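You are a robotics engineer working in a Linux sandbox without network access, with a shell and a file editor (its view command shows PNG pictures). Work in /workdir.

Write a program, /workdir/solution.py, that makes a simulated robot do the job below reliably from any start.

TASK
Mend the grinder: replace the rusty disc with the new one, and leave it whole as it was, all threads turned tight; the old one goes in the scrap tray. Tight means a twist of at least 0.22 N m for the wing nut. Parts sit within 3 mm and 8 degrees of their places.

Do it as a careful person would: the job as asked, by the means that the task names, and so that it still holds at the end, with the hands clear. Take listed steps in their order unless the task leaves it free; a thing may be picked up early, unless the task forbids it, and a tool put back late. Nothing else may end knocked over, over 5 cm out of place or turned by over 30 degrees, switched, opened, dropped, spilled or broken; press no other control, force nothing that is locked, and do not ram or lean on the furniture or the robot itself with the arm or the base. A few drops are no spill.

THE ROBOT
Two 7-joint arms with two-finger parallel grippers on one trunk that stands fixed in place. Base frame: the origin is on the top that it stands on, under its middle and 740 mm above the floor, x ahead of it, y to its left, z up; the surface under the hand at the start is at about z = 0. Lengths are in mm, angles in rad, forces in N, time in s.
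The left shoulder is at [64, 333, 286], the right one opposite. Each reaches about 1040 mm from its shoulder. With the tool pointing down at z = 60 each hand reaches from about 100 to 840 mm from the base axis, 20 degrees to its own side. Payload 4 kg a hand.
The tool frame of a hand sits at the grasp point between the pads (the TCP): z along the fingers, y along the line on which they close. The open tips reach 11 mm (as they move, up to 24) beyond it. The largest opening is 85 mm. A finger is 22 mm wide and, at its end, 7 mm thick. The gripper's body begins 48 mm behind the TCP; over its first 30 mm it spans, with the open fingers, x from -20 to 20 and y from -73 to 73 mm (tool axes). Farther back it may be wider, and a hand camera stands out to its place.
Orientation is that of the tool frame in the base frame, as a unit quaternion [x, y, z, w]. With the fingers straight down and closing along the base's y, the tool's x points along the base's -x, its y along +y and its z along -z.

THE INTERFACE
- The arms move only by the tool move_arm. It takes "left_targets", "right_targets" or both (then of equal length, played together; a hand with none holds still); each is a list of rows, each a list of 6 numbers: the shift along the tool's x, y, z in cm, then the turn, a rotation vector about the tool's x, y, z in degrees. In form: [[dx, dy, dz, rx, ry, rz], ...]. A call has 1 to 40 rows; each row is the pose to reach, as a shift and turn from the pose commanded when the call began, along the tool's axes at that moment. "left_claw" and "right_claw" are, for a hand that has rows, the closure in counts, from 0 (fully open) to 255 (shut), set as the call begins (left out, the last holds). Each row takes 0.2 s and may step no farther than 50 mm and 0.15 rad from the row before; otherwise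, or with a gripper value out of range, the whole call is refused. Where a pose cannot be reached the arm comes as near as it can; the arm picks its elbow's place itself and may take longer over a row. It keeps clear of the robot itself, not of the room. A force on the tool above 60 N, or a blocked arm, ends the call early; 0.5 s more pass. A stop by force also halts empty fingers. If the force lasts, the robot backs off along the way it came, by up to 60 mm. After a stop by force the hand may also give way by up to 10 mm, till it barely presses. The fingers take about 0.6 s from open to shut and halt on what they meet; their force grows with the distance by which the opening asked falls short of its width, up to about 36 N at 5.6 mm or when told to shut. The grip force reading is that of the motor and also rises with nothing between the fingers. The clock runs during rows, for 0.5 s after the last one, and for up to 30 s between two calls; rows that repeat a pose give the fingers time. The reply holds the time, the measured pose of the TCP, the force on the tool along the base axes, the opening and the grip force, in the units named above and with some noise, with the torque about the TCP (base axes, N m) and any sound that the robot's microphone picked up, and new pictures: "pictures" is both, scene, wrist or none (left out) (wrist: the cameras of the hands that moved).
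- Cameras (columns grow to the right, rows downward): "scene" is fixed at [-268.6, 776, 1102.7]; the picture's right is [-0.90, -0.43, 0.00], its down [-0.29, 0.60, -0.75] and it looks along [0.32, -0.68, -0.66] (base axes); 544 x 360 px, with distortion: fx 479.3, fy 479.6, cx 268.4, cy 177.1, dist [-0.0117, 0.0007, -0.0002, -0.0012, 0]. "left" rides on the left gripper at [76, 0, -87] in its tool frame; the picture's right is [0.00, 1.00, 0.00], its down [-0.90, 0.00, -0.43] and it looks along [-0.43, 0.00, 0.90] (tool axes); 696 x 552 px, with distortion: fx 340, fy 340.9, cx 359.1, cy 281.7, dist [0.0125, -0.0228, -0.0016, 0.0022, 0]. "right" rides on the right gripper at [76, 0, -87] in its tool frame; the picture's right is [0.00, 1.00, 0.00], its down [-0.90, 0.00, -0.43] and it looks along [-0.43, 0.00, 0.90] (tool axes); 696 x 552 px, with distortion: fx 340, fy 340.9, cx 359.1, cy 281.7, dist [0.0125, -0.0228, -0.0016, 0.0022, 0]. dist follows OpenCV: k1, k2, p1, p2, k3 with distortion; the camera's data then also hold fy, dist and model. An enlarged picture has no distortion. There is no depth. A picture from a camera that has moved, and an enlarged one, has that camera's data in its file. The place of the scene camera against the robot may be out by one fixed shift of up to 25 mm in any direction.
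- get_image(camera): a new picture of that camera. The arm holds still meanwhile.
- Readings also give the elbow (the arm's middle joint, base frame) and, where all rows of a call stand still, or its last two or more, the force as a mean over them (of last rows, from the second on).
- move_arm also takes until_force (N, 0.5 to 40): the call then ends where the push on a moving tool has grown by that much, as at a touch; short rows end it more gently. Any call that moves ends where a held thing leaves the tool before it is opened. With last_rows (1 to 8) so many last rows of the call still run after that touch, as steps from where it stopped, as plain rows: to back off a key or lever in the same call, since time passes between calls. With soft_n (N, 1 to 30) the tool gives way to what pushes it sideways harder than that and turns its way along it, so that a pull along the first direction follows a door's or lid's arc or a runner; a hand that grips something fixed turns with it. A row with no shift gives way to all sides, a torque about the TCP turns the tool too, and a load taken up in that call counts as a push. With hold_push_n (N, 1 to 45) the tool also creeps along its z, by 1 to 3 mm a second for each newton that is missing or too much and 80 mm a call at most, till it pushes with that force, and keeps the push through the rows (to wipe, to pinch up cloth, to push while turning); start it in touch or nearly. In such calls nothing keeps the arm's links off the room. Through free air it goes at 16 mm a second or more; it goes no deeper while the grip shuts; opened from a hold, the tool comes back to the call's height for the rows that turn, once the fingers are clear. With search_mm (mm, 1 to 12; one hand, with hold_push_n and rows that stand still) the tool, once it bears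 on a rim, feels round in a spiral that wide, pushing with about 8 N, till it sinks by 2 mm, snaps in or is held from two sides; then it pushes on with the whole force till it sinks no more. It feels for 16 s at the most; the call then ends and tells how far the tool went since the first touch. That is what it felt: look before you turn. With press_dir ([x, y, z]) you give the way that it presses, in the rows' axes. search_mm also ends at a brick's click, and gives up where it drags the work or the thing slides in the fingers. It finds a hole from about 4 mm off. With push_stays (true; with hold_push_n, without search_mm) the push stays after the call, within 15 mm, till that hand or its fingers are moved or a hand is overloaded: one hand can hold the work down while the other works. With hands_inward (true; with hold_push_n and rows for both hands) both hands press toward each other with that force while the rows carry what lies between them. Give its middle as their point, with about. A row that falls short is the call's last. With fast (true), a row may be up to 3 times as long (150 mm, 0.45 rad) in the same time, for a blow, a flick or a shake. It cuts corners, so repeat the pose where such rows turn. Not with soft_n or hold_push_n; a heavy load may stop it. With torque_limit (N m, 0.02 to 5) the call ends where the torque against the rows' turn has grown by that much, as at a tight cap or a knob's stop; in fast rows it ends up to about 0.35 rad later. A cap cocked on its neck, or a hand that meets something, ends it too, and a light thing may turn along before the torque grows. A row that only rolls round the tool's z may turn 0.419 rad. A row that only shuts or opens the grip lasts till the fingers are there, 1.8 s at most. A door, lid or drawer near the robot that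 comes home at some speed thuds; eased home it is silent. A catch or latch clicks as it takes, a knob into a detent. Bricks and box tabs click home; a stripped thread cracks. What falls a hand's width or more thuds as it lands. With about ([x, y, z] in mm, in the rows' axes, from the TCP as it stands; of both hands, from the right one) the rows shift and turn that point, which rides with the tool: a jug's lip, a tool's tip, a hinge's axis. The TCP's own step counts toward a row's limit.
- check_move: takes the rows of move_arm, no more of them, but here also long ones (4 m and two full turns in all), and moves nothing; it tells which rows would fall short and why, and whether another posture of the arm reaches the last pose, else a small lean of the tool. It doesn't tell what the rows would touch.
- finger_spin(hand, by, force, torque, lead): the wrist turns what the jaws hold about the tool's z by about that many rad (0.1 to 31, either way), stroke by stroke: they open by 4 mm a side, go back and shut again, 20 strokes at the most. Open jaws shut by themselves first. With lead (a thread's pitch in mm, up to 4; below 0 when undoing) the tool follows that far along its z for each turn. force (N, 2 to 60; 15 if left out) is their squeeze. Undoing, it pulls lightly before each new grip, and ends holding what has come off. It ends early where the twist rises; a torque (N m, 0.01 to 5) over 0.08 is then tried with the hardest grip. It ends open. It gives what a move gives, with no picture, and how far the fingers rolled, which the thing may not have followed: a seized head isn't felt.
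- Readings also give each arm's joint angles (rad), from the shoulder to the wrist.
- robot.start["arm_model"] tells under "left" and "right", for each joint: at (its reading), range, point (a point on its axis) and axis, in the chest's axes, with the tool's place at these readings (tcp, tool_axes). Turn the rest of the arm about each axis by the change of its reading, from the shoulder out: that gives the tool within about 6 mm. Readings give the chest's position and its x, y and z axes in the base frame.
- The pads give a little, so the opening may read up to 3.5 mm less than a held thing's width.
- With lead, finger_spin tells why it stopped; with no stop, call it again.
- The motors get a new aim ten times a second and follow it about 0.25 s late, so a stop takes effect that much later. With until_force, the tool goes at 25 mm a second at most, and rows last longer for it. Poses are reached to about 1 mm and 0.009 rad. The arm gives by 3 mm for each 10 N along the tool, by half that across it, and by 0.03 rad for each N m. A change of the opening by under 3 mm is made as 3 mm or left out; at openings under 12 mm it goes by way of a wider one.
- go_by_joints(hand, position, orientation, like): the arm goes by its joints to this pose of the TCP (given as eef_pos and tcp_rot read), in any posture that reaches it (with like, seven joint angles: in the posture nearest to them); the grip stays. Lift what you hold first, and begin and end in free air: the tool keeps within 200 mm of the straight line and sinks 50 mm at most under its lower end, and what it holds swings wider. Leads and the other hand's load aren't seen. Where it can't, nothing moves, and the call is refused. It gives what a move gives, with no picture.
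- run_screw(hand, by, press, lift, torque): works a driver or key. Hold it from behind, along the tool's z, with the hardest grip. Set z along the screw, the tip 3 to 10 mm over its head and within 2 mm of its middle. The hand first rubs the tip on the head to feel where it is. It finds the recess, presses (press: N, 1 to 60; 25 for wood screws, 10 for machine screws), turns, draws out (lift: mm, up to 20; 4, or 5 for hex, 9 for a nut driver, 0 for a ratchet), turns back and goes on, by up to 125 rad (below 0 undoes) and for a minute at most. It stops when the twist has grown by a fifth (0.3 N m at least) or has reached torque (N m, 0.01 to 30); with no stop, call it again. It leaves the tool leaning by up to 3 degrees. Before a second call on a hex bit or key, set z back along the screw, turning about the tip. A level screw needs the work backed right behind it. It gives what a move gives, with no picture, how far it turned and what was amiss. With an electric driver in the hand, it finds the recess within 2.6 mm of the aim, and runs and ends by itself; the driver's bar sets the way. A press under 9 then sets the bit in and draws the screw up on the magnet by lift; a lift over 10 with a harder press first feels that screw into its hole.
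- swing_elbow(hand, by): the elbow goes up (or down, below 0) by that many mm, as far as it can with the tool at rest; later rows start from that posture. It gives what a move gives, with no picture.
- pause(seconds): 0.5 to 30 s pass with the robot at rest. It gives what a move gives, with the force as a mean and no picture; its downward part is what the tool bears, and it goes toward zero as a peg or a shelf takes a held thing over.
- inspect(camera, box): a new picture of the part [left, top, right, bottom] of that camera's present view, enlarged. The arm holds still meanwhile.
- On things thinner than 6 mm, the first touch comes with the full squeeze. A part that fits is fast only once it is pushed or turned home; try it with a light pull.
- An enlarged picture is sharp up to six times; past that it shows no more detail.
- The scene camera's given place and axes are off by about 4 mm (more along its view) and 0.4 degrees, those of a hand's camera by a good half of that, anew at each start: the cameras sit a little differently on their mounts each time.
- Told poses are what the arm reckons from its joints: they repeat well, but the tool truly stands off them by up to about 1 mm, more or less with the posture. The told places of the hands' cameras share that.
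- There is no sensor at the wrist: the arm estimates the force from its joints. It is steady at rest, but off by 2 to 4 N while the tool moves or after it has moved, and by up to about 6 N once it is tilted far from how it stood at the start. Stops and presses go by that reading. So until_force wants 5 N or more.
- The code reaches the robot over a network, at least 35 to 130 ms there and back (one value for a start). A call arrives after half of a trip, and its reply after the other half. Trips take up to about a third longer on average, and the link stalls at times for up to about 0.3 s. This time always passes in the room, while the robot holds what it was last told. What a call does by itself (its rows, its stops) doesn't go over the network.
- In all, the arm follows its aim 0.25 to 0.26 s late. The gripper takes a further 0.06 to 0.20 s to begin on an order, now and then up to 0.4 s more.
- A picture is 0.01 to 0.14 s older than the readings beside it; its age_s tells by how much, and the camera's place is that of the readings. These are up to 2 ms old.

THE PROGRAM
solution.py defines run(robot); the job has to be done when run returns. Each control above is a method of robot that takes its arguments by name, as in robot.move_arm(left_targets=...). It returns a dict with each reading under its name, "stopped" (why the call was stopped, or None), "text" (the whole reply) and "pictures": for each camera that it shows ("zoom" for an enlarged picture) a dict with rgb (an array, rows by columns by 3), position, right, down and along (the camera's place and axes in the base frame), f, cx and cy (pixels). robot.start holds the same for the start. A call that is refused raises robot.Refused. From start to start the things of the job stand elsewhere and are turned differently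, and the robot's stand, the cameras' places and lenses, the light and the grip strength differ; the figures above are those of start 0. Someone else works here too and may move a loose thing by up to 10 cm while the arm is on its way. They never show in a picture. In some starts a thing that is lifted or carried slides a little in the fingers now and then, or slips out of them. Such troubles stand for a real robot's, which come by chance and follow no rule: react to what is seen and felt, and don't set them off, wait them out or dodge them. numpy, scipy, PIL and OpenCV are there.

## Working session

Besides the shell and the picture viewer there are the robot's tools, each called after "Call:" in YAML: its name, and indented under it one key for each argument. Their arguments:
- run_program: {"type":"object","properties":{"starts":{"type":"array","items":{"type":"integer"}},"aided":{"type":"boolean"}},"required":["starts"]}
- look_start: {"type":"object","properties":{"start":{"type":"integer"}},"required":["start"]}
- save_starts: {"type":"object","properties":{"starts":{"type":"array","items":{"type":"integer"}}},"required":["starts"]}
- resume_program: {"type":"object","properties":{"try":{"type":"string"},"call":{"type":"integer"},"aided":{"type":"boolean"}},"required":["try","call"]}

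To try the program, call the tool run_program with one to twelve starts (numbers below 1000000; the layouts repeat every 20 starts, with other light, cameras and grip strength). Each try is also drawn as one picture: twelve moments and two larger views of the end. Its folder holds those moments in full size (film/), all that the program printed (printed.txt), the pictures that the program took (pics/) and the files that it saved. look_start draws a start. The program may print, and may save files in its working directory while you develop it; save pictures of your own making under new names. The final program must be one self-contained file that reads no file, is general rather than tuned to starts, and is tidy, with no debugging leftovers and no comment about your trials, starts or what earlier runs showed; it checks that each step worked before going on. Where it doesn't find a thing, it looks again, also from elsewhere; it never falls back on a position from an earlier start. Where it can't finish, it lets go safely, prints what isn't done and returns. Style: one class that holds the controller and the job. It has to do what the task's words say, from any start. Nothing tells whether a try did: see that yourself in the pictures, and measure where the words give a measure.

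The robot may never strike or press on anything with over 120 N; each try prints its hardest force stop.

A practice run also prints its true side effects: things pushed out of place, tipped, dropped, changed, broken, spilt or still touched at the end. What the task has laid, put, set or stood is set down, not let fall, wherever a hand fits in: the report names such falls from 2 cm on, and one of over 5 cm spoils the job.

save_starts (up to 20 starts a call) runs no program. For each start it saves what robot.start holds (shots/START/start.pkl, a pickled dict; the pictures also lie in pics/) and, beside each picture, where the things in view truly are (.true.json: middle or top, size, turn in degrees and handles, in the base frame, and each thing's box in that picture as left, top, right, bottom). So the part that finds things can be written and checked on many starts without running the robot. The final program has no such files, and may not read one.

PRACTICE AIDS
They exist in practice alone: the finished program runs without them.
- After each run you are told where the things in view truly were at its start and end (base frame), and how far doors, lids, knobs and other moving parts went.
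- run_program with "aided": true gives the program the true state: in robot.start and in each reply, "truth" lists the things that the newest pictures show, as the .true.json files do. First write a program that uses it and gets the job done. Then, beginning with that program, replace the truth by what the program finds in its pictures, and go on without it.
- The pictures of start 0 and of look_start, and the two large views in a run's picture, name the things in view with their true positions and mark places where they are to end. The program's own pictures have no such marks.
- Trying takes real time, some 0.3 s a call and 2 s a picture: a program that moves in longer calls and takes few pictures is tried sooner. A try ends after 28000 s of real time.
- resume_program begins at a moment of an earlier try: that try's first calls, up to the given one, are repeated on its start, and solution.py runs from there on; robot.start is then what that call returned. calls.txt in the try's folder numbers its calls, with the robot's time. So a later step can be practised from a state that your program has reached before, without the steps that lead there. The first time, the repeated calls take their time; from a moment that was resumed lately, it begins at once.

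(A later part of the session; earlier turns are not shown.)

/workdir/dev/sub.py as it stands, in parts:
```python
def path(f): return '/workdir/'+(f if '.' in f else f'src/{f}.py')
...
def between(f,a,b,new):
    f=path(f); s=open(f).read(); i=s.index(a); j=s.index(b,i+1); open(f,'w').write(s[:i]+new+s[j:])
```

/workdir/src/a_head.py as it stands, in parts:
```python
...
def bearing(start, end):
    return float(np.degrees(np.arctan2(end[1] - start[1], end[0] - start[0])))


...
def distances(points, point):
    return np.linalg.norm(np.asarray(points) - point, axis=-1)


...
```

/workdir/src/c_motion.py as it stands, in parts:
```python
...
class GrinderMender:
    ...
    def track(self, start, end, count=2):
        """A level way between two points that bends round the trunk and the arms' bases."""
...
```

```bash
cd /workdir && sed -n 251,490p src/e_find.py
```

```text
            if support > best[0] + 0.06:
                best = support, grasp
            if best[0] > 0.76:
                break
        if best[0] > 0.4:
            part["grasp"] = best[1]
        return best[0] > 0.4

    def survey(self):
        """Find the grinder, the new disc and the tray, and map the room; the funnel faces its wall."""
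        for hand in HANDS:
            self.calibrate(hand)
        views = [self.look(hand) for hand in HANDS]
        for hand in HANDS:
            side = np.sign(self.twist(hand))
            for twist in (50 * side, -70 * side):
                poses = self.rolled(self.aim[hand], twist - self.twist(hand))
                if self.reachable(hand, poses):
                    self.follow(poses, hand=hand)
                    views.append(self.look(hand))
        for thing in (self.grinder, self.new, self.tray):
            quality, pose = self.best_spot(views, thing)
            if quality > 0.33:
                thing["pose"] = pose
            else:
                self.search(thing)
                views.append(self.look())
            if thing is self.grinder:
                pose = self.fit(views, thing["shape"], thing["pose"], (4, 4, 0.3, 0.05, 0.05, 3), 8)
                self.place_grinder(max(pose, pose @ pose_at(yaw=180), key=lambda way: self.support(
                    views, self.stand, way, [(thing["shape"], way)], 1.0)))
        self.draw_map()
        backward = self.grinder["pose"][:2, 1]
        self.wall = np.r_[-backward, np.max(self.ground[self.margins > 0] @ backward) + CELL]
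        self.hand = None
        self.hand = self.hands_for([thing["pose"][:2, 3] for thing in (self.grinder, self.new, self.tray)])[0]

    def best_spot(self, views, thing, besides=()):
        return max([(0.0, None)] + [self.spot(view, thing, besides=besides) for view in views], key=first_of)

    def stand_at(self, point, poses):
        """Take a hand to the cheapest that it reaches of the (cost, pose) that poses(hand) gives."""
        for hand in self.hands_for([point]):
            option = self.choose(hand, [(cost, [pose]) for cost, pose in poses(hand)], limit=8)
            if option:
                self.hand = hand
                self.travel(option[1][0], None if self.held else OPEN)
                return True
        return False

    def eye_on(self, thing, pose):
        """Bring a hand's camera to where it sees a thing at this pose, past whatever stands near."""
        points = moved(pose, thing["shape"]["points"][::25])

        def poses(hand):
            for back in (0, 60, 120):
                for yaw in range(0, 360, 30):
                    place = moved(pose_at(*pose[:3, 3], yaw), [-back, 0, 0])
                    level = max(place[2] + 90 + thing["radius"], self.safe_levels(hand, place[None])[0])
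                    stand = pose_at(*place[:2], level, yaw)
                    eye = (stand @ FLIP @ self.mount[hand])[:3, 3]
                    blind = np.mean(self.cover(eye, points, self.obstacles(thing) + [(self.trunk, np.eye(4))]) > 0)
                    yield 400 * blind + 0.2 * back + 0.3 * level, stand

        return self.stand_at(pose[:2, 3], poses)

    # ------------------------------------------------------------ looking for what is missing

    def likely_space(self, views, part, corner):
        """For the cells of a box: how well the pictures bear out that the part fills each, and
        how far each is from what could carry it."""
        cells = corner + VOXEL * np.stack(np.meshgrid(*map(np.arange, VOXELS), indexing="ij"), axis=-1).reshape(-1, 3)
        right, shown = sum(np.array(self.shows(view, part["marks"][0][0], cells), float) for view in views)
        solid = cells[:, 2] < self.floor_level(cells)
        for shape, pose in self.obstacles(part):
            points = moved(np.linalg.inv(pose), cells)
            for body, planes in zip(shape["bodies"], shape["planes"]):
                index = np.flatnonzero(np.all((points >= body.min(axis=0)) & (points <= body.max(axis=0)), axis=1))
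                solid[index] |= np.all(points[index] @ planes[:, :3].T + planes[:, 3] < 0, axis=1)
        return ((~solid * (right + 0.25) / (shown + 0.5)).reshape(VOXELS),
                VOXEL * ndimage.distance_transform_edt(~solid.reshape(VOXELS)))

    def grain(self, view, others):
        """The doubled direction of the edge at each pixel, as a complex number; known edges count less."""
        rgb = cv2.GaussianBlur(view["rgb"], (0, 0), 0.8)
        slope = cv2.Sobel(rgb, -1, 0, 1) - 1j * cv2.Sobel(rgb, -1, 1, 0)
        grain = np.mean(slope ** 2, axis=2) / (20 + 0.5 * rgb.mean(axis=2)) ** 2
        known = np.zeros(grain.shape, bool)
        for shape, pose in others:
            points = moved(pose, shape["points"][self.outline(view, shape, pose, others)])
            columns, rows = np.round(self.project(view, points)[0]).astype(int).T
            known[rows, columns] = True
        return grain / (np.abs(grain) + 0.1) * np.where(ndimage.binary_dilation(known, iterations=2), 0.4, 1)

    def along_grain(self, views, grains, shape, poses):
        """How well a shape's sharp edges run along those of the pictures, for each of many poses."""
        edges = np.flatnonzero(shape["sharp"])
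        edges = edges[::len(edges) // 70 + 1]
        points = moved_by_each(poses, shape["points"][edges])
        ahead = moved_by_each(poses, shape["points"][edges] + shape["tangents"][edges])
        found, total = 0.0, 0.5 * len(edges)
        for view, grain in zip(views, grains):
            sight = ((view["camera"][:3, 3] - poses[:, None, :3, 3]) @ poses[:, :3, :3])[:, 0]
            facing = np.maximum(sight @ shape["one"][edges].T, sight @ shape["other"][edges].T) > 0
            values, shown = self.read(view, grain, points)
            along = (self.project(view, ahead)[0] - self.project(view, points)[0]) @ [1, 1j] + 1e-9
            weights = facing * shown * np.abs(along)
            found = found + np.sum(weights * np.clip(np.real(values * np.conj(along) / along), -0.3, 1), axis=1)
            total = total + weights.sum(axis=1)
        return found / total

    def hunt(self, views, part, centre):
        """Where several views of one place show a part, however it lies or leans: (quality, pose).

        Many poses are drawn where the colours allow the part; the best climb onto the edges.
        """
        def filling(poses):
            cells = np.round((moved_by_each(poses, inner) - corner) / VOXEL).astype(np.int16)
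            return likely[tuple(np.moveaxis(np.clip(cells, 0, np.array(VOXELS, np.int16) - 1), -1, 0))].mean(axis=1)

        def rate(poses):
            return np.concatenate([np.sqrt(filling(some)) * self.along_grain(views, blurred, shape, some)
                                   for some in np.array_split(poses, len(poses) // 2000 + 1)])

        shape, inner, others = part["shape"], part["marks"][0][1], self.obstacles(part)
        views = [self.behind(view, others) for view in views]
        corner = np.array([*centre[:2] - VOXEL * (VOXELS[0] // 2), -VOXEL])
        likely, aloft = self.likely_space(views, part, corner)
        allowed = (likely > 0.6) & (aloft < 0.75 * part["radius"])
        if not allowed.any():
            return 0.0, None
        random, odds = np.random.default_rng(0), 1 / (ndimage.uniform_filter(allowed * 1.0, 15)[allowed] + 0.01)
        lying = np.array([turn @ rest for rest in part["rests"] + part["rests"][:1] for turn in headings(*range(360))])
        drawn = []
        for _ in range(10):
            poses = random.choice(lying, 50000)
            poses[::2, :3, :3] = Rotation.from_quat(random.normal(size=(25000, 4))).as_matrix()
            cells = random.choice(np.argwhere(allowed), 50000, p=odds / odds.sum()) + random.uniform(-0.5, 0.5, (50000, 3))
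            poses[:, :3, 3] = corner + VOXEL * cells - poses[:, :3, :3] @ inner.mean(axis=0)
            drawn.append(poses[np.argsort(-np.minimum(filling(poses), 0.7), kind="stable")[:10000]])
        poses, grains = np.concatenate(drawn), [self.grain(view, others) for view in views]
        levers = np.maximum(np.ptp(inner, axis=0)[[1, 0, 0]] / 2, 10)
        for blur, count, tries in ((3.2, 4000, 8), (2.4, 1200, 16), (1.7, 300, 30), (1.2, 80, 40)):
            blurred = [ndimage.gaussian_filter(grain, blur) * (1 + 0.5 * blur) for grain in grains]
            poses = poses[np.argsort(-rate(poses))[:count]]
            scores = rate(poses)
            for _ in range(tries):
                steps = random.normal(size=(2, count, 3)) * blur * random.uniform(0.1, 1.3, (count, 1))
                nudged = poses.copy()
                nudged[:, :3, :3] = poses[:, :3, :3] @ Rotation.from_rotvec(steps[0] / levers).as_matrix()
                nudged[:, :3, 3] += steps[1]
                rated = rate(nudged)
                poses[rated > scores], scores = nudged[rated > scores], np.maximum(rated, scores)
        poses, found = poses[np.argsort(-scores)], []
        while len(poses) and len(found) < 6:
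            support, pose = self.best_fit(views, part, poses[:1], ANYHOW)
            points = moved(pose, shape["points"])
            afloat = np.min(points[:, 2] - self.floor_level(points))
            gap = min(gap_between(shape, pose, others), afloat)
            quality = support * min(1, rate(pose[None])[0] / 0.36) * (1 - 0.04 * max(0, abs(gap + 1) - 4))
            found.append((quality, shifted(pose, z=-afloat) if abs(afloat) < 4 else pose))
            axes = moved_by_each(poses, np.array([[0, 0, 0], [0, 0, 20.0]]))
            poses = poses[np.abs(axes - axes[0]).max(axis=(1, 2)) > 4]
        return max(found, key=first_of)

    def look_round(self, centre):
        """Enlarged pictures of the room round this point, from all sides that a hand reaches."""
        def poses(hand):
            for radius in (110, 55):
                place = moved(pose_at(*centre, side), [-radius, 0, 170])
                level = max(place[2], self.safe_levels(hand, place[None])[0])
                for yaw in (0, -25, 25):
                    yield abs(yaw) + level - radius, pose_at(*place[:2], level, side + yaw)

        views, outward = [], bearing(self.base[self.hand], centre)
        for side in outward + 30 + 60 * np.arange(6):
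            if self.stand_at(centre[:2], poses):
                views.append(self.close_up(centre + turned([(135, -40), (135, 70)])))
                self.sort_colours(views[-1], self.hand)
        return views

    def outlooks(self, centre):
        """Points over the bench to look from, one after the other, the first near this point."""
        points = self.ground[self.margins > 150]
        points = points[(points[:, 0] > 150) & (np.linalg.norm(points, axis=1) < 750)]
        for post in self.posts:
            points = points[distances(points, post) > 240]
        while len(points):
            point = points[distances(points, centre).argmin()]
            points = points[distances(points, point) > 200]
            yield point

    def leads(self, thing, centre):
        """(pose, support needed) for where a thing seems to be, as the hands look ever farther from this point."""
        def nook():
            place = nooks.pop(0)
            views = self.look_round(place) if thing["seat"] is not None else []
            quality, pose = self.hunt(views, thing, place) if len(views) > 1 else (0.0, None)
            return [(pose, 0.47)] if quality > 0.43 else []

        nooks = [known["pose"][:3, 3] + [0, 0, z] for known, z in ((self.grinder, 100), (self.tray, 20))
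                 if known["pose"] is not None]
        points, tried = list(self.outlooks(centre))[:6], []
        if nooks and np.linalg.norm(nooks[0][:2] - centre) < 150:
            yield from nook()
        for point in points:
            views = [self.look() for twist in (-120, 0, 120)
                     if self.stand_at(point, lambda hand: [(0.0, self.twisted(hand, (*point, 380), twist))])]
            for _ in range(3):
                quality, pose = self.best_spot(views, thing, tried)
                if quality < 0.2:
                    break
                tried.append(pose)
                yield pose, 0.47 if thing["seat"] is None else 0.7
                if quality > 0.3:
                    nooks.insert(0, np.array([*pose[:2, 3], 30]))
                    yield from nook()
            if nooks:
                yield from nook()
        nooks += [np.array([*point, 60]) for point in points]
        while nooks:
            yield from nook()

    def search(self, thing):
        """Look all over the bench for a thing, and go close to whatever looks like it."""
        last, thing["lost"] = thing["pose"], True
        hints = [last if last is not None else self.spot(self.look("scene"), thing)[1], self.grinder["pose"]]
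        centre = next((hint[:2, 3] for hint in hints if hint is not None), (300, 0))
        for pose, needed in self.leads(thing, centre):
            thing["pose"] = pose
            if self.eye_on(thing, pose) and self.sight(thing, needed):
                thing["lost"] = False
                return self.draw_map()
            thing["pose"] = last
        raise LookupError(f"could not find the {thing['name']}")
```

```bash
cd /workdir && sed -n 1,330p src/f_job.py
```

```text
    # ------------------------------------------------------------ taking and setting down

    def sunk(self, pose, opening):
        """How far the hand would have to rise from this pose to keep off the floors."""
        corners = np.vstack(hand_shape(opening)["bodies"])
        points = moved(pose, corners)
        return max(0.0, np.max(self.floor_level(points) + 0.4 + 0.07 * np.maximum(0, corners[:, 2]) - points[:, 2]))

    def landing(self, part, grasp, width):
        """(cost, pose at the origin) for the best way to leave a part that is held so on the bench.

        Hand and part share the lean between them; from a small lean the part rights itself.
        Failing that, it is laid so that the next hold can stand it up.
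        """
        def off(pose, rest):
            one, other = (np.r_[np.abs(frame[2, :2]), frame[2, 2]] for frame in (pose, rest))
            return np.degrees(np.arccos(np.clip(one @ other, -1, 1)))

        hand, heart = np.linalg.inv(grasp), part["marks"][0][1].mean(axis=0)
        options, best = [], (1000.0, None)
        for axis in headings(0, bearing((0, 0), hand[:3, 2]) + 90):
            for roll in range(-180, 180, 5):
                pose = axis @ pose_at(roll=roll) @ axis.T
                if tilt_of(pose @ hand) < MOST_LEAN:
                    astray = min(25, *(off(pose, rest) for rest in part["rests"][1:3]))
                    unrest = roll ** 2 / 15 if abs(roll) < 36 else 350 + astray ** 2 / 2
                    options.append((tilt_of(pose @ hand) ** 2 / 40 + unrest, pose))
        for cost, pose in sorted(options, key=first_of):
            if cost < best[0]:
                pose = grounded(part["shape"], pose)
                drop = max(self.sunk(shifted(pose @ hand, x=FAR), round(width + more)) for more in (0, LET_GO))
                cost += 8 * drop + 2 * abs(moved(pose, heart)[2] - heart[2])
                if drop < 7 and cost < best[0]:
                    best = cost, shifted(pose, z=drop)
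        return best

    @staticmethod
    def gripped(hold, grasp):
        """How a part that lies so between the open fingers comes to lie once they shut."""
        x, y, z = moved(grasp, hold["point"])
        return pose_at(x, 0, z, roll=hold["skew"]) @ shifted(grasp, -x, -y, -z)

    def ways_to_hold(self, part, straight):
        """(cost, hand poses, hold, opening) for the straight or the other holds that there is room for."""
        ways, itself = [], [(part["shape"], part["pose"])]
        for hold in part["holds"]:
            width, ideal = hold["width"], part["pose"] @ hold["pose"]
            if hold["straight"] != straight or tilt_of(ideal) > MOST_LEAN:
                continue
            for opening in sorted({opening_for(width), round(width + 22), round(width + 12)}, reverse=True):
                raised = max(self.sunk(ideal, round(width)), self.sunk(ideal, opening))
                pose = shifted(ideal, z=raised)
                along, across, height = moved(np.linalg.inv(pose) @ part["pose"], hold["point"])
                if (abs(along) > 9 or abs(across) > 4 or height + tip_reach(width) < 2.5
                        or gap_between(hand_shape(opening), pose, itself, 2) < 1):
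                    continue
                poses = [backed(pose, by) for by in (0, 25, 50, HOVER)]
                poses += [shifted(poses[-1], z=by) for by in (40, 80)]
                room = self.room(hand_shape(opening), poses, part)
                if room > 2.5:
                    cost = tilt_of(pose) ** 2 / 40 + 8 * max(0, 12 - room) + 6 * raised
                    if not straight:
                        grasp = self.gripped(hold, np.linalg.inv(pose) @ part["pose"])
                        cost += 200 + self.landing(part, grasp, width)[0]
                    ways.append((cost, [poses[3], pose], hold, opening))
                    break
        return ways

    def approach(self, part, goal):
        """Bring the hand that lies best for the part and its goal near it. Returns the way to hold it."""
        found, point = [], (goal @ part["holds"][0]["pose"])[:3, 3]
        self.draw_map()
        for straight in (True, False):
            ways = self.ways_to_hold(part, straight)
            for hand in self.hands_for([part["pose"][:2, 3], goal[:2, 3]]):
                way = self.choose(hand, ways, limit=30)
                if way:
                    ends = [self.twisted(hand, point, twist) for twist in (-120, -60, 0, 60, 120)]
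                    stranded = straight and not self.choose(hand, [(0.0, [backed(end, HOVER), end]) for end in ends])
                    found.append((way[0] + 250 * stranded, hand, way))
                    if found[-1][0] < min(map(first_of, ways)) + 100:
                        break
            if found:
                break
        else:
            if not part["mounted"]:
                self.sweep(part)
            raise RuntimeError(f"neither hand gets hold of the {part['name']} where it lies")
        _, self.hand, (_, poses, hold, opening) = min(found, key=first_of)
        self.make_room(self.hand, poses)
        self.travel(poses[0], opening)
        return poses[-1], hold

    def ways_to_sweep(self, part):
        """(cost, hand poses, shift) for the ways in which shut fingers can push a part toward open bench."""
        def part_passes(shift):
            return self.passes(part, shifted(pose, *shift + [0, 0, 2]))

        def hand_passes(place):
            return not self.sunk(place, SHUT) and self.room(hand, [place, backed(place, 45)], part) > 2.5

        shape, pose, hand = part["shape"], part["pose"], hand_shape(SHUT)
        middle, points = moved(pose, part["marks"][0][1]).mean(axis=0), moved(pose, shape["points"])
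        bare = (self.skyline() < 15) & (self.margins > 40)
        for post in self.posts:
            bare &= distances(self.ground, post) > 90
        openness, ways = CELL * ndimage.distance_transform_edt(bare), []
        for way in ring(1, 0, sides=16):
            shifts = list(itertools.takewhile(part_passes, np.outer(range(30, 106, 15), way)))
            rear = middle * [1, 1, 0] + way * (np.min((points - middle) @ way) - 16)
            for turn, lean in itertools.product(headings(*range(0, 360, 30)), (0, 25, 45, 58)) if shifts else ():
                start = backed(shifted(turn @ pose_at(pitch=lean), *rear), tip_reach(SHUT))
                start = shifted(start, z=self.sunk(start, SHUT) + 1)
                if (lowest(hand, start) < points[:, 2].max() - 5 and hand_passes(start)
                        and gap_between(hand, start, [(shape, pose)], 2) > 1):
                    ends = list(itertools.takewhile(hand_passes, (shifted(start, *shift) for shift in shifts)))
                    if ends and hand_passes(backed(start, HOVER)):
                        shift = shifts[len(ends) - 1]
                        gain = (min(90, self.on_map(openness, middle + shift)) + 6 * len(ends)
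                                + 0.6 * min(350, distances(self.posts, (middle + shift)[:2]).min()))
                        ways.append((lean - 4 * gain, [backed(start, HOVER), start, ends[-1]], shift))
        return ways

    def sweep(self, part):
        """Push a part that no hold fits out of its nook, gently; it has to be looked for afterwards."""
        part["lost"] = True
        ways = self.ways_to_sweep(part)
        for hand in self.hands_for([part["pose"][:2, 3]]):
            way = self.choose(hand, ways, limit=30)
            if way:
                self.hand, (hover, start, end) = hand, way[1]
                self.travel(hover, SHUT)
                self.flops.append(start)
                if self.feel(start, 8) < 3.5:
                    self.feel(end, 10)
                    part["pose"] = shifted(part["pose"], *way[2])
                return

    def miss(self, part):
        """Give up on a step because a part is not as it should be; it has to be looked for."""
        part["lost"], part["mounted"], part["tight"] = True, False, False
        raise RuntimeError(f"the {part['name']} is not where it should be")

    def pick(self, part, goal):
        """Close a hand on a part and lift it clear."""
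        target, hold = self.approach(part, goal)
        before = part["pose"]
        if part["mounted"]:
            self.sight_grinder(before, part["radius"] + 10)
        elif not self.sight(part):
            self.miss(part)
        if apart(before, part["pose"]) > 2 or angle_between(before, part["pose"]) > 5:
            target, hold = self.approach(part, goal)
            before = part["pose"]
        self.settle(backed(part["pose"] @ np.linalg.inv(before) @ target, 30))
        shape, others = part["shape"], self.obstacles(part)
        view = self.close_up(moved(part["pose"], shape["points"]))
        part["pose"] = self.fit([view], shape, part["pose"], (1.5, 1.5, 0.2, 0.1, 0.1, 2), 3, others)
        if self.support([view], shape, part["pose"], others, 0.5) < 0.4:
            self.miss(part)
        target = part["pose"] @ np.linalg.inv(before) @ target
        self.settle(backed(target, 30))
        self.flops.append(target)
        if self.feel(target, 10) > 3.5:
            self.miss(part)
        self.settle(target)
        self.close_on(part, hold["width"], 3 if hold["straight"] else 4 + abs(hold["skew"]) / 2)
        loose = not part["mounted"]
        self.held, part["mounted"], part["straight"] = part, False, hold["straight"]
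        part["grasp"] = self.gripped(hold, np.linalg.inv(self.hand_pose()) @ part["pose"])
        if hold["straight"]:
            self.check_grasp((1.5, 1.0, 0.3, 0.2, 0.2, 3), 3)
        if loose:
            self.draw_aside()
        low = self.aim[self.hand]
        if self.feel(shifted(backed(low, 25), z=5), 22) > 5:
            self.feel(low, 10)
            self.miss(self.lose())
        self.flops.pop()
        if tilt_of(target) > 10:
            self.back_off(HOVER - 25)

    def draw_aside(self):
        """Draw the held part out from under whatever would keep it from being lifted."""
        def way_up(end):
            return [backed(end, by) for by in (10, 20, 35, 55, HOVER)]

        def free(poses):
            return all(self.passes(part, pose @ part["grasp"]) for pose in poses)

        def merit(end):
            return min(8, self.room(part["shape"], way_up(end) @ part["grasp"])) - 0.1 * apart(start, end)

        part, start, hand = self.held, shifted(self.hand_pose(), z=2), hand_shape(round(self.opening()))
        if free(way_up(start)):
            return
        ends = [shifted(start, *shift) for by in (15, 30, 50, 75) for shift in ring(by, 0, sides=16)]
        for end in sorted(ends, key=merit, reverse=True):
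            poses = glide(start, end, 8) + way_up(end)
            if free(poses) and self.room(hand, poses) > 2:
                self.rise(2)
                self.feel(end, 12)
                return

    def take(self, part, goal):
        """Get a part into a straight hold, by way of the bench if it lies badly."""
        for _ in range(4):
            self.pick(part, goal)
            if part["straight"]:
                return
            self.lay_aside()
        raise RuntimeError(f"the {part['name']} does not stand up")

    def close_on(self, part, width, slack=3.0):
        self.grip(SHUT)
        if not -4.5 < self.opening() - width < slack:
            self.miss(part)

    def holding_at(self, pose):
        """The hand pose that puts the held part at this pose."""
        return pose @ np.linalg.inv(self.held["grasp"])

    def line_up(self, pose):
        """The same, with the grasp measured anew; the part must not have swung far in the fingers."""
        self.check_grasp()
        if tilt_of(np.linalg.inv(self.aim[self.hand]) @ self.holding_at(pose)) > 20:
            raise RuntimeError(f"the {self.held['name']} has turned in the fingers")
        return self.holding_at(pose)

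    def sink(self, level, force):
        """Lower the held part till something bears it. True if its foot then is at this level."""
        self.lower(self.held_pose()[2, 3] - level + 4, force)
        if self.held_pose()[2, 3] > level + 2:
            self.check_grasp()
        return self.held_pose()[2, 3] <= level + 2

    def release(self, pose):
        """Open where the held part comes to rest, at about this pose, and draw the hand back."""
        self.held["pose"], self.held = pose, None
        width = self.opening()
        self.grip(width + LET_GO)
        self.back_off(40)
        self.go(backed(self.aim[self.hand], HOVER - 40), opening_for(width))

    def set_down(self, pose):
        """Lower the held part onto a floor, let go once that bears it and see that it stays."""
        part = self.held
        self.feel(self.line_up(shifted(pose, z=12)), 14)
        if not part["straight"]:
            self.feel(self.holding_at(shifted(pose, z=1)), 6)
        elif not (self.sink(pose[2, 3], 6) or self.sink(pose[2, 3], 9)):
            self.shunned.append(pose[:2, 3])
            raise RuntimeError(f"something is in the way of the {part['name']}")
        rests = [pose_at(*pose[:2, 3], self.floor_level(pose[None, :3, 3])[0], yaw_of(pose)) @ turn @ rest @ turn
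                 for rest in part["rests"][:3] for turn in headings(0, 180)]
        self.release(min(rests, key=lambda rest: angle_between(rest, pose)))
        if not self.sight(part):
            self.miss(part)

    def free_points(self, part):
        """Well spaced points of the bare bench for a part to wait at, with their costs."""
        points = self.ground[::2, ::2][self.margins[::2, ::2] > 100]
        points = points[(points[:, 0] > 100) & (self.highest(self.covered, points, 30) == 0)
                        & (distances(points, self.base[self.hand]) < 700)]
        for point, distance in ([(self.posts[0], 200), (self.grinder["pose"][:2, 3], 165)]
                                + [(base, 250) for base in self.base.values()] + [(bad, 50) for bad in self.shunned]):
            points = points[distances(points, point) > distance]
        goal = (self.tray if part is self.rusty else self.grinder)["pose"][:2, 3]
        costs = (0.7 * distances(points, goal) + 0.3 * distances(points, self.aim[self.hand][:2, 3])
                 + np.maximum(0, self.highest(self.clutter, points, 120) - 70))
        next_hand = min(HANDS, key=lambda hand: self.strain(hand, [goal]))
        for hand in {self.hand, next_hand}:
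            costs += 3 * np.maximum(0, distances(points, self.base[hand]) - 580)
        for thing in (self.tray, *self.parts):
            if thing is not part and not thing["mounted"] and not thing["lost"]:
                gap = distances(points, thing["pose"][:2, 3]) - thing["radius"] - part["radius"]
                costs += 2 * np.maximum(0, 70 - gap)
        while len(points):
            point = points[costs.argmin()]
            yield costs.min(), point
            far = distances(points, point) > 45
            points, costs = points[far], costs[far]

    def unhandiness(self, pose, heights):
        """The cost of leaving a part on its side at this pose, where a leaning hand has to take it next."""
        heading = bearing((0, 0), pose[:2, 2])
        hand = pose_at(*pose[:2, 3], 25, heading) @ pose_at(pitch=45)
        room = min(self.room(hand_shape(AJAR), [hand]), self.arm_room(self.hand, hand, heights))
        return 400 * (room < 5) + 150 * abs(np.cos(np.radians(heading - bearing(self.base[self.hand], pose[:2, 3]))))

    def free_places(self, part):
        """(cost, hand poses, part pose) for the ways to leave the held part on the bench."""
        rest = self.landing(part, part["grasp"], self.opening())[1]
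        if rest is None:
            raise RuntimeError(f"the {part['name']} does not lie well in the fingers")
        grip, shape = self.holding_at(rest), hand_shape(round(self.opening() + LET_GO))
        leaning = max(tilt_of(rest), tilt_of(grip)) > 12
        options, places, heights = [], 0, self.skyline()
        for cost, point in self.free_points(part):
            before = len(options)
            for twist in range(-135, 136, 30 if leaning else 45):
                pose = pose_at(*point, 0, yaw_of(self.twisted(self.hand, (*point, 0), twist)) - yaw_of(grip)) @ rest
                end = self.holding_at(pose)
                if self.highest(self.covered, moved(pose, part["shape"]["points"][::40]), 15).any():
                    continue
                room = min(self.room(part["shape"], [pose]), self.room(shape, [end, backed(end, HOVER)]))
                if room > 12:
                    lookout = pose_at(*end[:2, 3], end[2, 3] + HOVER + 40 * leaning, yaw_of(end))
                    unhandy = self.unhandiness(pose, heights) if tilt_of(rest) > 36 else 0
                    options.append((cost + 6 * (30 - room) + unhandy, [lookout, backed(end, HOVER), end], pose))
            places += len(options) > before
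            if places > 5 + 6 * leaning:
                break
        return options

    def lay_aside(self):
        """Leave the held part on a free spot of the bench, upright if the hold allows it."""
        part = self.held
        for _ in range(6):
            self.check_grasp()
            option = self.choose(self.hand, self.free_places(part), limit=30)
            if option is None:
                break
            _, (lookout, hover, _), pose = option
            self.travel(lookout)
            spot = (moved(pose, part["shape"]["points"][::40])[:, None] + ring(12, 0, sides=6)) * [1, 1, 0]
            bare, shown = self.shows(self.look(), "wood", spot)
            if np.sum(shown & ~bare) <= 0.05 * shown.sum():
                self.travel(hover)
                return self.set_down(pose)
```

```bash
cd /workdir && sed -n 331,640p src/f_job.py; cat dev/build.sh; cat dev/inject.py
```

```text
            self.shunned.append(pose[:2, 3])
        raise RuntimeError(f"there is no free spot for the {part['name']}")

    # ------------------------------------------------------------ fitting

    def bring_over_seat(self, options, top):
        """Carry the held part to just over what it has to slide onto, all measured anew.

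        options are (cost, the part's pose on the grinder, further hand poses to be in reach).
        """
        part = self.held
        choices = []
        for cost, seat, further in options:
            end = self.holding_at(self.grinder["pose"] @ seat)
            peek = moved(pose_at(yaw=yaw_of(end)), part["peek"])
            choices.append((cost, [shifted(end, *peek), shifted(end, z=part["peek"][2]), end, *further], seat))
        choice = self.choose(self.hand, choices)
        if choice is None:
            raise RuntimeError(f"this hand cannot fit the {part['name']}")
        _, (peek, *_), seat = choice
        self.travel(peek)
        self.sight_grinder(self.seat_of(part), max(45, part["radius"] + 35))
        pose = self.grinder["pose"] @ seat
        self.go(self.line_up(shifted(pose, z=part["peek"][2])))
        over = shifted(pose, z=top + 8 - seat[2, 3])
        self.settle(self.holding_at(over))
        if not self.check_grasp() or tilt_of(part["grasp"]) > 10:
            raise RuntimeError(f"the {part['name']} does not lie well in the fingers")
        self.settle(self.holding_at(over))
        return pose

    def slide_on(self, level, force):
        """Lower the held part to this level, feeling for the opening if it stands on a rim."""
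        if not (self.sink(level, force) or self.sink(level, force + 4)):
            self.play([self.aim[self.hand]] * 5, hold_push_n=10, search_mm=4)
            if not self.sink(level, force):
                raise RuntimeError(f"the {self.held['name']} does not go down onto its seat")

    def mount_part(self, part):
        """Put the new disc on the shaft or the bridge on the studs."""
        self.take(part, self.seat_of(part))
        options = [(150.0 * (part is self.bridge and turn > 0), part["seat"] @ pose_at(yaw=turn), [])
                   for turn in range(0, 360, part["period"])]
        pose = self.bring_over_seat(options, STUD_TOP if part is self.bridge else SHAFT_TOP)
        self.slide_on(pose[2, 3], 12)
        part["mounted"] = True
        self.release(pose)
        if not self.seated(part):
            self.miss(part)

    def seated(self, part):
        """Whether the working hand sees the disc or the bridge sit in its place."""
        view = self.sight_grinder(self.seat_of(part), part["radius"] + 35)
        seat = self.seat_of(part)
        pose = self.fit([view], part["shape"], seat, (0.7, 0.7, 3, 2, 2, 3), 4)
        return (self.support([view], part["shape"], pose, slack=0.5) > 0.45 and tilt_of(pose) < 3
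                and apart(pose, seat) < 3 and pose[2, 3] < seat[2, 3] + 2.5)

    # ------------------------------------------------------------ the wing nuts

    def stroke_ranges(self, hand, nut):
        """(cost, poses, first yaw) for the half turns in which a hand could work this nut."""
        point = self.seat_of(nut)[:3, 3] + [0, 0, NUT_GRIP]
        options = []
        for spare, middles in ((30, (0, -25, 25, -50, 50)), (0, (0, -40, 40, -75, 75))):
            for middle in middles:
                start = self.twisted(hand, point, middle - 90 - spare)
                poses = [backed(start, HOVER), start, *self.rolled(start, 180 + 2 * spare)]
                options.append((abs(middle) + 100 * (not spare), poses, yaw_of(start) + spare))
        return options

    def come_to_nut(self, nut):
        """Set the open fingers round a nut on its stud. Returns the yaw where the strokes' range begins."""
        for hand in self.hands_for([self.seat_of(nut)[:2, 3]]):
            option = self.choose(hand, self.stroke_ranges(hand, nut))
            if option:
                break
        else:
            raise RuntimeError(f"neither hand can turn the {nut['name']}")
        self.hand, first = hand, option[2]

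        def grip(height):
            return pose_at(*nut["pose"][:2, 3], nut["pose"][2, 3] + NUT_GRIP + height,
                           first + (yaw_of(nut["pose"]) - first) % 180)

        for height in (HOVER, 35):
            self.travel(grip(height), AJAR)
            if not self.sight_nut(nut):
                self.miss(nut)
        self.travel(grip(35))
        self.settle(grip(35))
        if self.feel(grip(0), 10) > 3.5:
            raise RuntimeError(f"the fingers met something over the {nut['name']}")
        return first

    def regrip(self, nut, angle):
        """Open, roll the hand by this angle round the nut and shut it again."""
        aim = self.aim[self.hand]
        start = pose_at(*nut["pose"][:2, 3], nut["pose"][2, 3] + NUT_GRIP, yaw_of(aim))
        self.follow([aim] * 4 + glide(aim, start) + self.rolled(start, angle), AJAR)
        self.close_on(nut, NUT_WIDTH)

    def comes_off(self):
        """Try with a light pull whether the thread has let go of the gripped nut."""
        before = self.hand_pose()[2, 3]
        self.rise(3.5, step=2)
        if self.hand_pose()[2, 3] > before + 1.5:
            return True
        self.rise(-3.5)
        return False

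    def unscrew(self, nut):
        """Turn a nut off its stud; it ends in the hand."""
        first, nut["tight"] = self.come_to_nut(nut), False
        self.regrip(nut, 0)
        for stroke in range(23):
            if nut["pose"][2, 3] > STUD_TOP - 5 and self.comes_off():
                self.held, nut["mounted"], nut["straight"] = nut, False, True
                nut["grasp"] = pose_at(z=-NUT_GRIP - 0.5)
                return self.rise(25, step=6)
            if stroke:
                self.regrip(nut, -180)
            angle = 90 - wrapped(yaw_of(self.aim[self.hand]) - first - 90)
            self.follow(self.rolled(self.aim[self.hand], angle))
            nut["pose"] = shifted(nut["pose"] @ pose_at(yaw=angle), z=PITCH * angle / 360)
        raise RuntimeError(f"the {nut['name']} does not come off")

    def start_nut(self, nut):
        """Set a nut on its stud and turn it till the thread holds it. Returns the strokes' first yaw."""
        self.take(nut, self.seat_of(nut))
        options = []
        for cost, _, first in self.stroke_ranges(self.hand, nut):
            seat = nut["seat"] @ pose_at(yaw=first + 180 + yaw_of(nut["grasp"]) - yaw_of(self.grinder["pose"]))
            options.append((cost, seat, self.rolled(self.holding_at(self.grinder["pose"] @ seat), -200)))
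        pose = self.bring_over_seat(options, STUD_TOP)
        first = yaw_of(self.aim[self.hand]) - 180
        self.slide_on(STUD_TOP - 3.7, 6)
        start = self.aim[self.hand]
        stop = self.play([shifted(swung(start, pose[:2, 3], -180 * share), z=-1.2 * share)
                          for share in np.arange(1, 24) / 23], torque_limit=0.6)
        if self.comes_off():
            raise RuntimeError(f"the {nut['name']} did not take the thread")
        nut["pose"] = pose_at(*pose[:2, 3], STUD_TOP - 3.5, yaw_of(self.held_pose()))
        nut["mounted"], self.held = True, None
        if stop:
            raise RuntimeError(f"the {nut['name']} turns too hard")
        return first

    def fasten(self, nut):
        """Run a nut down its stud and turn it tight."""
        first = self.come_to_nut(nut) if nut["mounted"] else self.start_nut(nut)
        for _ in range(24):
            left = wrapped(yaw_of(self.aim[self.hand]) - first - 90) + 90
            self.regrip(nut, 180 if left < 30 else 0)
            left += 180 * (left < 30)
            stop = self.play(self.rolled(self.aim[self.hand], -left), torque_limit=0.5)
            angle = left - wrapped(yaw_of(self.aim[self.hand]) - first - 90) - 90
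            nut["pose"] = pose_at(*nut["pose"][:2, 3], max(NUT_Z, nut["pose"][2, 3] - PITCH * angle / 360),
                                  yaw_of(self.aim[self.hand]))
            if stop and self.tighten(left - angle + 25):
                break
        else:
            raise RuntimeError(f"the {nut['name']} does not get tight")
        self.rise(50)
        if not self.sight_nut(nut):
            self.miss(nut)
        if nut["pose"][2, 3] > NUT_Z + 2.5:
            self.unscrew(nut)
            raise RuntimeError(f"the {nut['name']} was stuck before its seat")
        nut["tight"] = True

    def tighten(self, room):
        """Turn on in small steps. True if the twist, felt as the fingers let go, was enough."""
        def torque():
            return self.state[f"{self.hand}_torque"][2]

        for _ in range(int(room // 7)):
            self.play(self.rolled(self.aim[self.hand], -7) * 2)
            if torque() > 0.8:
                break
        loaded = torque()
        self.grip(AJAR)
        return loaded - torque() > 0.5

    # ------------------------------------------------------------ the job

    def take_off(self, part):
        """Take a part off the grinder, or from where it is in the way, and lay it aside."""
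        if part["mounted"] and part["kind"] == "nut":
            self.unscrew(part)
        else:
            self.pick(part, levelled(part["pose"]))
        self.lay_aside()

    def in_tray(self, part):
        points = moved(np.linalg.inv(self.tray["pose"]) @ part["pose"], part["marks"][0][1])
        return not part["lost"] and bool(np.all(np.abs(points) < (84, 74, 45)))

    def scrap(self, disc):
        """Set the old disc down in the middle of the tray."""
        self.take(disc, self.tray["pose"])
        for _ in range(4):
            before = self.tray["pose"]
            options = []
            for twist in range(-150, 151, 30):
                yaw = yaw_of(self.twisted(self.hand, before[:3, 3], twist) @ disc["grasp"])
                end = self.holding_at(pose_at(*before[:2, 3], TRAY_FLOOR, yaw))
                options.append((0.0, [end @ pose_at(x=45, z=HOVER), backed(end, HOVER), end], yaw))
            option = self.choose(self.hand, options)
            if option is None:
                raise RuntimeError("this hand does not reach the tray")
            self.travel(option[1][0])
            if not self.sight(self.tray):
                self.search(self.tray)
            elif apart(before, self.tray["pose"]) < 25:
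                pose = pose_at(*self.tray["pose"][:2, 3], TRAY_FLOOR, option[2])
                self.go(backed(self.holding_at(pose), HOVER))
                self.set_down(pose)
                if self.in_tray(disc):
                    return
                break
        raise RuntimeError("the rusty disc is not in the tray")

    def find(self, part):
        """Look for a part that is not where it should be; it may have dropped onto its own seat."""
        self.search(part)
        seat, pose = self.seat_of(part), part["pose"]
        above, askew = (STUD_TOP - NUT_Z, 10) if part["kind"] == "nut" else (2.5, 4)
        if apart(pose, seat) < 3.5 and tilt_of(pose) < askew and -3 < pose[2, 3] - seat[2, 3] < above:
            part["mounted"] = True
            self.place_grinder(self.grinder["pose"])

    def withdraw(self):
        """Draw the working hand back from its work, opening it unless it carries a part."""
        if self.hand:
            if not self.held:
                self.play([self.aim[self.hand]], min(OPEN, self.opening() + LET_GO))
            if self.aim[self.hand][2, 3] < 240:
                self.feel(backed(self.aim[self.hand], 60), 22)

    def free_hand(self):
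        self.withdraw()
        if self.held:
            self.lay_aside()

    def let_go(self):
        """End with the hands clear; what cannot be laid aside is lowered till something bears it."""
        with contextlib.suppress(RuntimeError, self.robot.Refused):
            self.free_hand()
        with contextlib.suppress(RuntimeError, self.robot.Refused):
            if self.held:
                self.lower(self.held_pose()[2, 3] + 20, 9)
                self.lose()
                self.withdraw()

    def work_left(self):
        """The steps, as (words, method, part), that the present state of the parts still calls for."""
        steps = [("scrap", self.scrap, self.rusty)] * (not self.in_tray(self.rusty))
        steps += [("fit", self.mount_part, part) for part in (self.new, self.bridge) if not part["mounted"]]
        return steps + [("tighten", self.fasten, nut) for nut in self.nuts if not nut["tight"]]

    def next_step(self):
        """What is missing comes first, then what lies in the way, then opening the grinder, then the rest."""
        for part in self.parts:
            if part["lost"]:
                return self.find, part
        strays = [part for part in self.parts if not part["mounted"] and (
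            topmost(part["shape"], part["pose"]) > 62 or self.in_tray(part) and part is not self.rusty)]
        handy = [part for part in strays if self.ways_to_hold(part, True) or self.ways_to_hold(part, False)]
        steps = [step[1:] for step in self.work_left()]
        if len(handy) < len(strays) or not self.new["mounted"]:
            steps[:0] = [(self.take_off, part) for part in (*self.nuts, self.bridge) if part["mounted"]]
        return next(((self.take_off, part) for part in handy if part is not steps[0][1]), steps[0])

    def attempt(self, step, *arguments):
        """Do a step. After a mishap it says what went wrong, frees the hand and returns False."""
        try:
            if self.held:
                self.free_hand()
            step(*arguments)
            return True
        except (RuntimeError, self.robot.Refused) as trouble:
            print(f"Trouble: {trouble}.")
            self.troubles.append(str(trouble))
        with contextlib.suppress(RuntimeError, self.robot.Refused):
            self.free_hand()
        return False

    def hopeless(self):
        """Whether the last mishaps were all the same one."""
        return self.troubles[-PATIENCE:] == self.troubles[-1:] * PATIENCE != []

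    def run(self):
        left = ["find the things, and so the whole job"]
        try:
            if self.attempt(self.survey) or self.attempt(self.survey):
                for _ in range(MOST_STEPS):
                    left = [f"{words} the {part['name']}" for words, _, part in self.work_left()]
                    if not left or self.hopeless():
                        break
                    self.attempt(*self.next_step())
        except LookupError as trouble:
            print(f"Trouble: {trouble}.")
        self.let_go()
        print(f"Not done: {'; '.join(left)}." if left else "The grinder is mended.")


def run(robot):
    GrinderMender(robot).run()
#!/bin/bash
# build.sh [final]
cd /workdir
cat src/*.py > solution.py
if [ "$1" != final ]; then
cat >> solution.py <<X

SAVE = ${SAVE:-False}
TRACED = "survey search sight sight_grinder sight_nut check_grasp take pick approach lay_aside set_down release bring_over_seat slide_on mount_part seated sink find withdraw take_off hunt look_round eye_on come_to_nut unscrew start_nut fasten tighten scrap let_go remove_nut remove_bridge sweep draw_aside".split()
X
cat dev/trace.py >> solution.py
fi
python3 -c "import ast;ast.parse(open('solution.py').read())" && wc -l solution.py


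# ---- experiment: let parts slip at random points of their way
class Slippery(Traced):
    armed = True
    def travel(self, goal, opening=None, hand=None):
        part = self.held
        if not part: self.armed = True
        if part and self.armed and hand in (None, self.hand) and np.linalg.norm(goal[:3, 3] - self.aim[self.hand][:3, 3]) > 60 and part["straight"]:
            self.armed = False
            key = part["name"]
            poses = self.route(self.hand, goal)
            if self.rng.random() < CHANCE[part["kind"]] and self.drops.get(key, 0) < 2:
                self.drops[key] = self.drops.get(key, 0) + 1
                n = int(self.rng.integers(1, len(poses)))
                super().follow(poses[:n])
                log("INJECT", key, six(self.held_pose()), "in grinder", six(np.linalg.inv(self.grinder["pose"]) @ self.held_pose()))
                print("drop", key, np.round(self.held_pose()[:3, 3]).astype(int).tolist(), "t", self.robot.clock)
                self.play([self.aim[self.hand]] * 4, self.opening() + 8)
                self.play([self.aim[self.hand]], SHUT)
        return super().travel(goal, opening, hand)

CHANCE = {"nut": 0.4, "bridge": 0.45, "disc": 0.45}
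def run(robot):
    t = time.time()
    m = Slippery(Spy(robot))
    m.rng = np.random.default_rng(int(abs(robot.start["left_eef_pos"][0] * 1000 + robot.start["right_eef_pos"][1] * 77)) % 100000)
    m.drops = {}
    try:
        m.run()
    except Exception:
        log(traceback.format_exc()); print(traceback.format_exc()[-700:])
    print("t", m.robot.clock, "calls", m.robot.n, "real", round(time.time() - t))
```

```bash
cd /workdir && cp -r src dev/src_v5 && cat dev/sub.py && cat > /tmp/edit1.py <<'EOF'
import sys; sys.path.insert(0, "dev")
from sub import sub, between

# A: track and parking
between('c_motion', '    def track(self', '        for post in self.posts:\n            keep =', '''    def track(self, hand, start, end, count=2):
        """A level way between two points that bends round the trunk and in front of the arms' bases."""
        base = self.base[hand]
        first, last = bearing(base, start), bearing(base, end)
        count = max(count, int(np.linalg.norm(end - start) / 28) + 2, int(abs(last - first) / 5) + 2)
        points = np.linspace(start, end, count)
        if abs(last - first) > 120:
            angles, radii = np.radians(np.linspace(first, last, count)), np.linspace(*distances([start, end], base), count)
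            points = base + radii[:, None] * np.c_[np.cos(angles), np.sin(angles)]
''')
EOF
grep -n "def between" -A12 dev/sub.py
```

```text
def path(f): return '/workdir/'+(f if '.' in f else f'src/{f}.py')
def sub(f,a,b,n=1):
    f=path(f); s=open(f).read(); assert s.count(a)>=1,(f,a); assert n!=1 or s.count(a)==1,('many',f,a); open(f,'w').write(s.replace(a,b))
def between(f,a,b,new):
    f=path(f); s=open(f).read(); i=s.index(a); j=s.index(b,i+1); open(f,'w').write(s[:i]+new+s[j:])
4:def between(f,a,b,new):
5-    f=path(f); s=open(f).read(); i=s.index(a); j=s.index(b,i+1); open(f,'w').write(s[:i]+new+s[j:])
```

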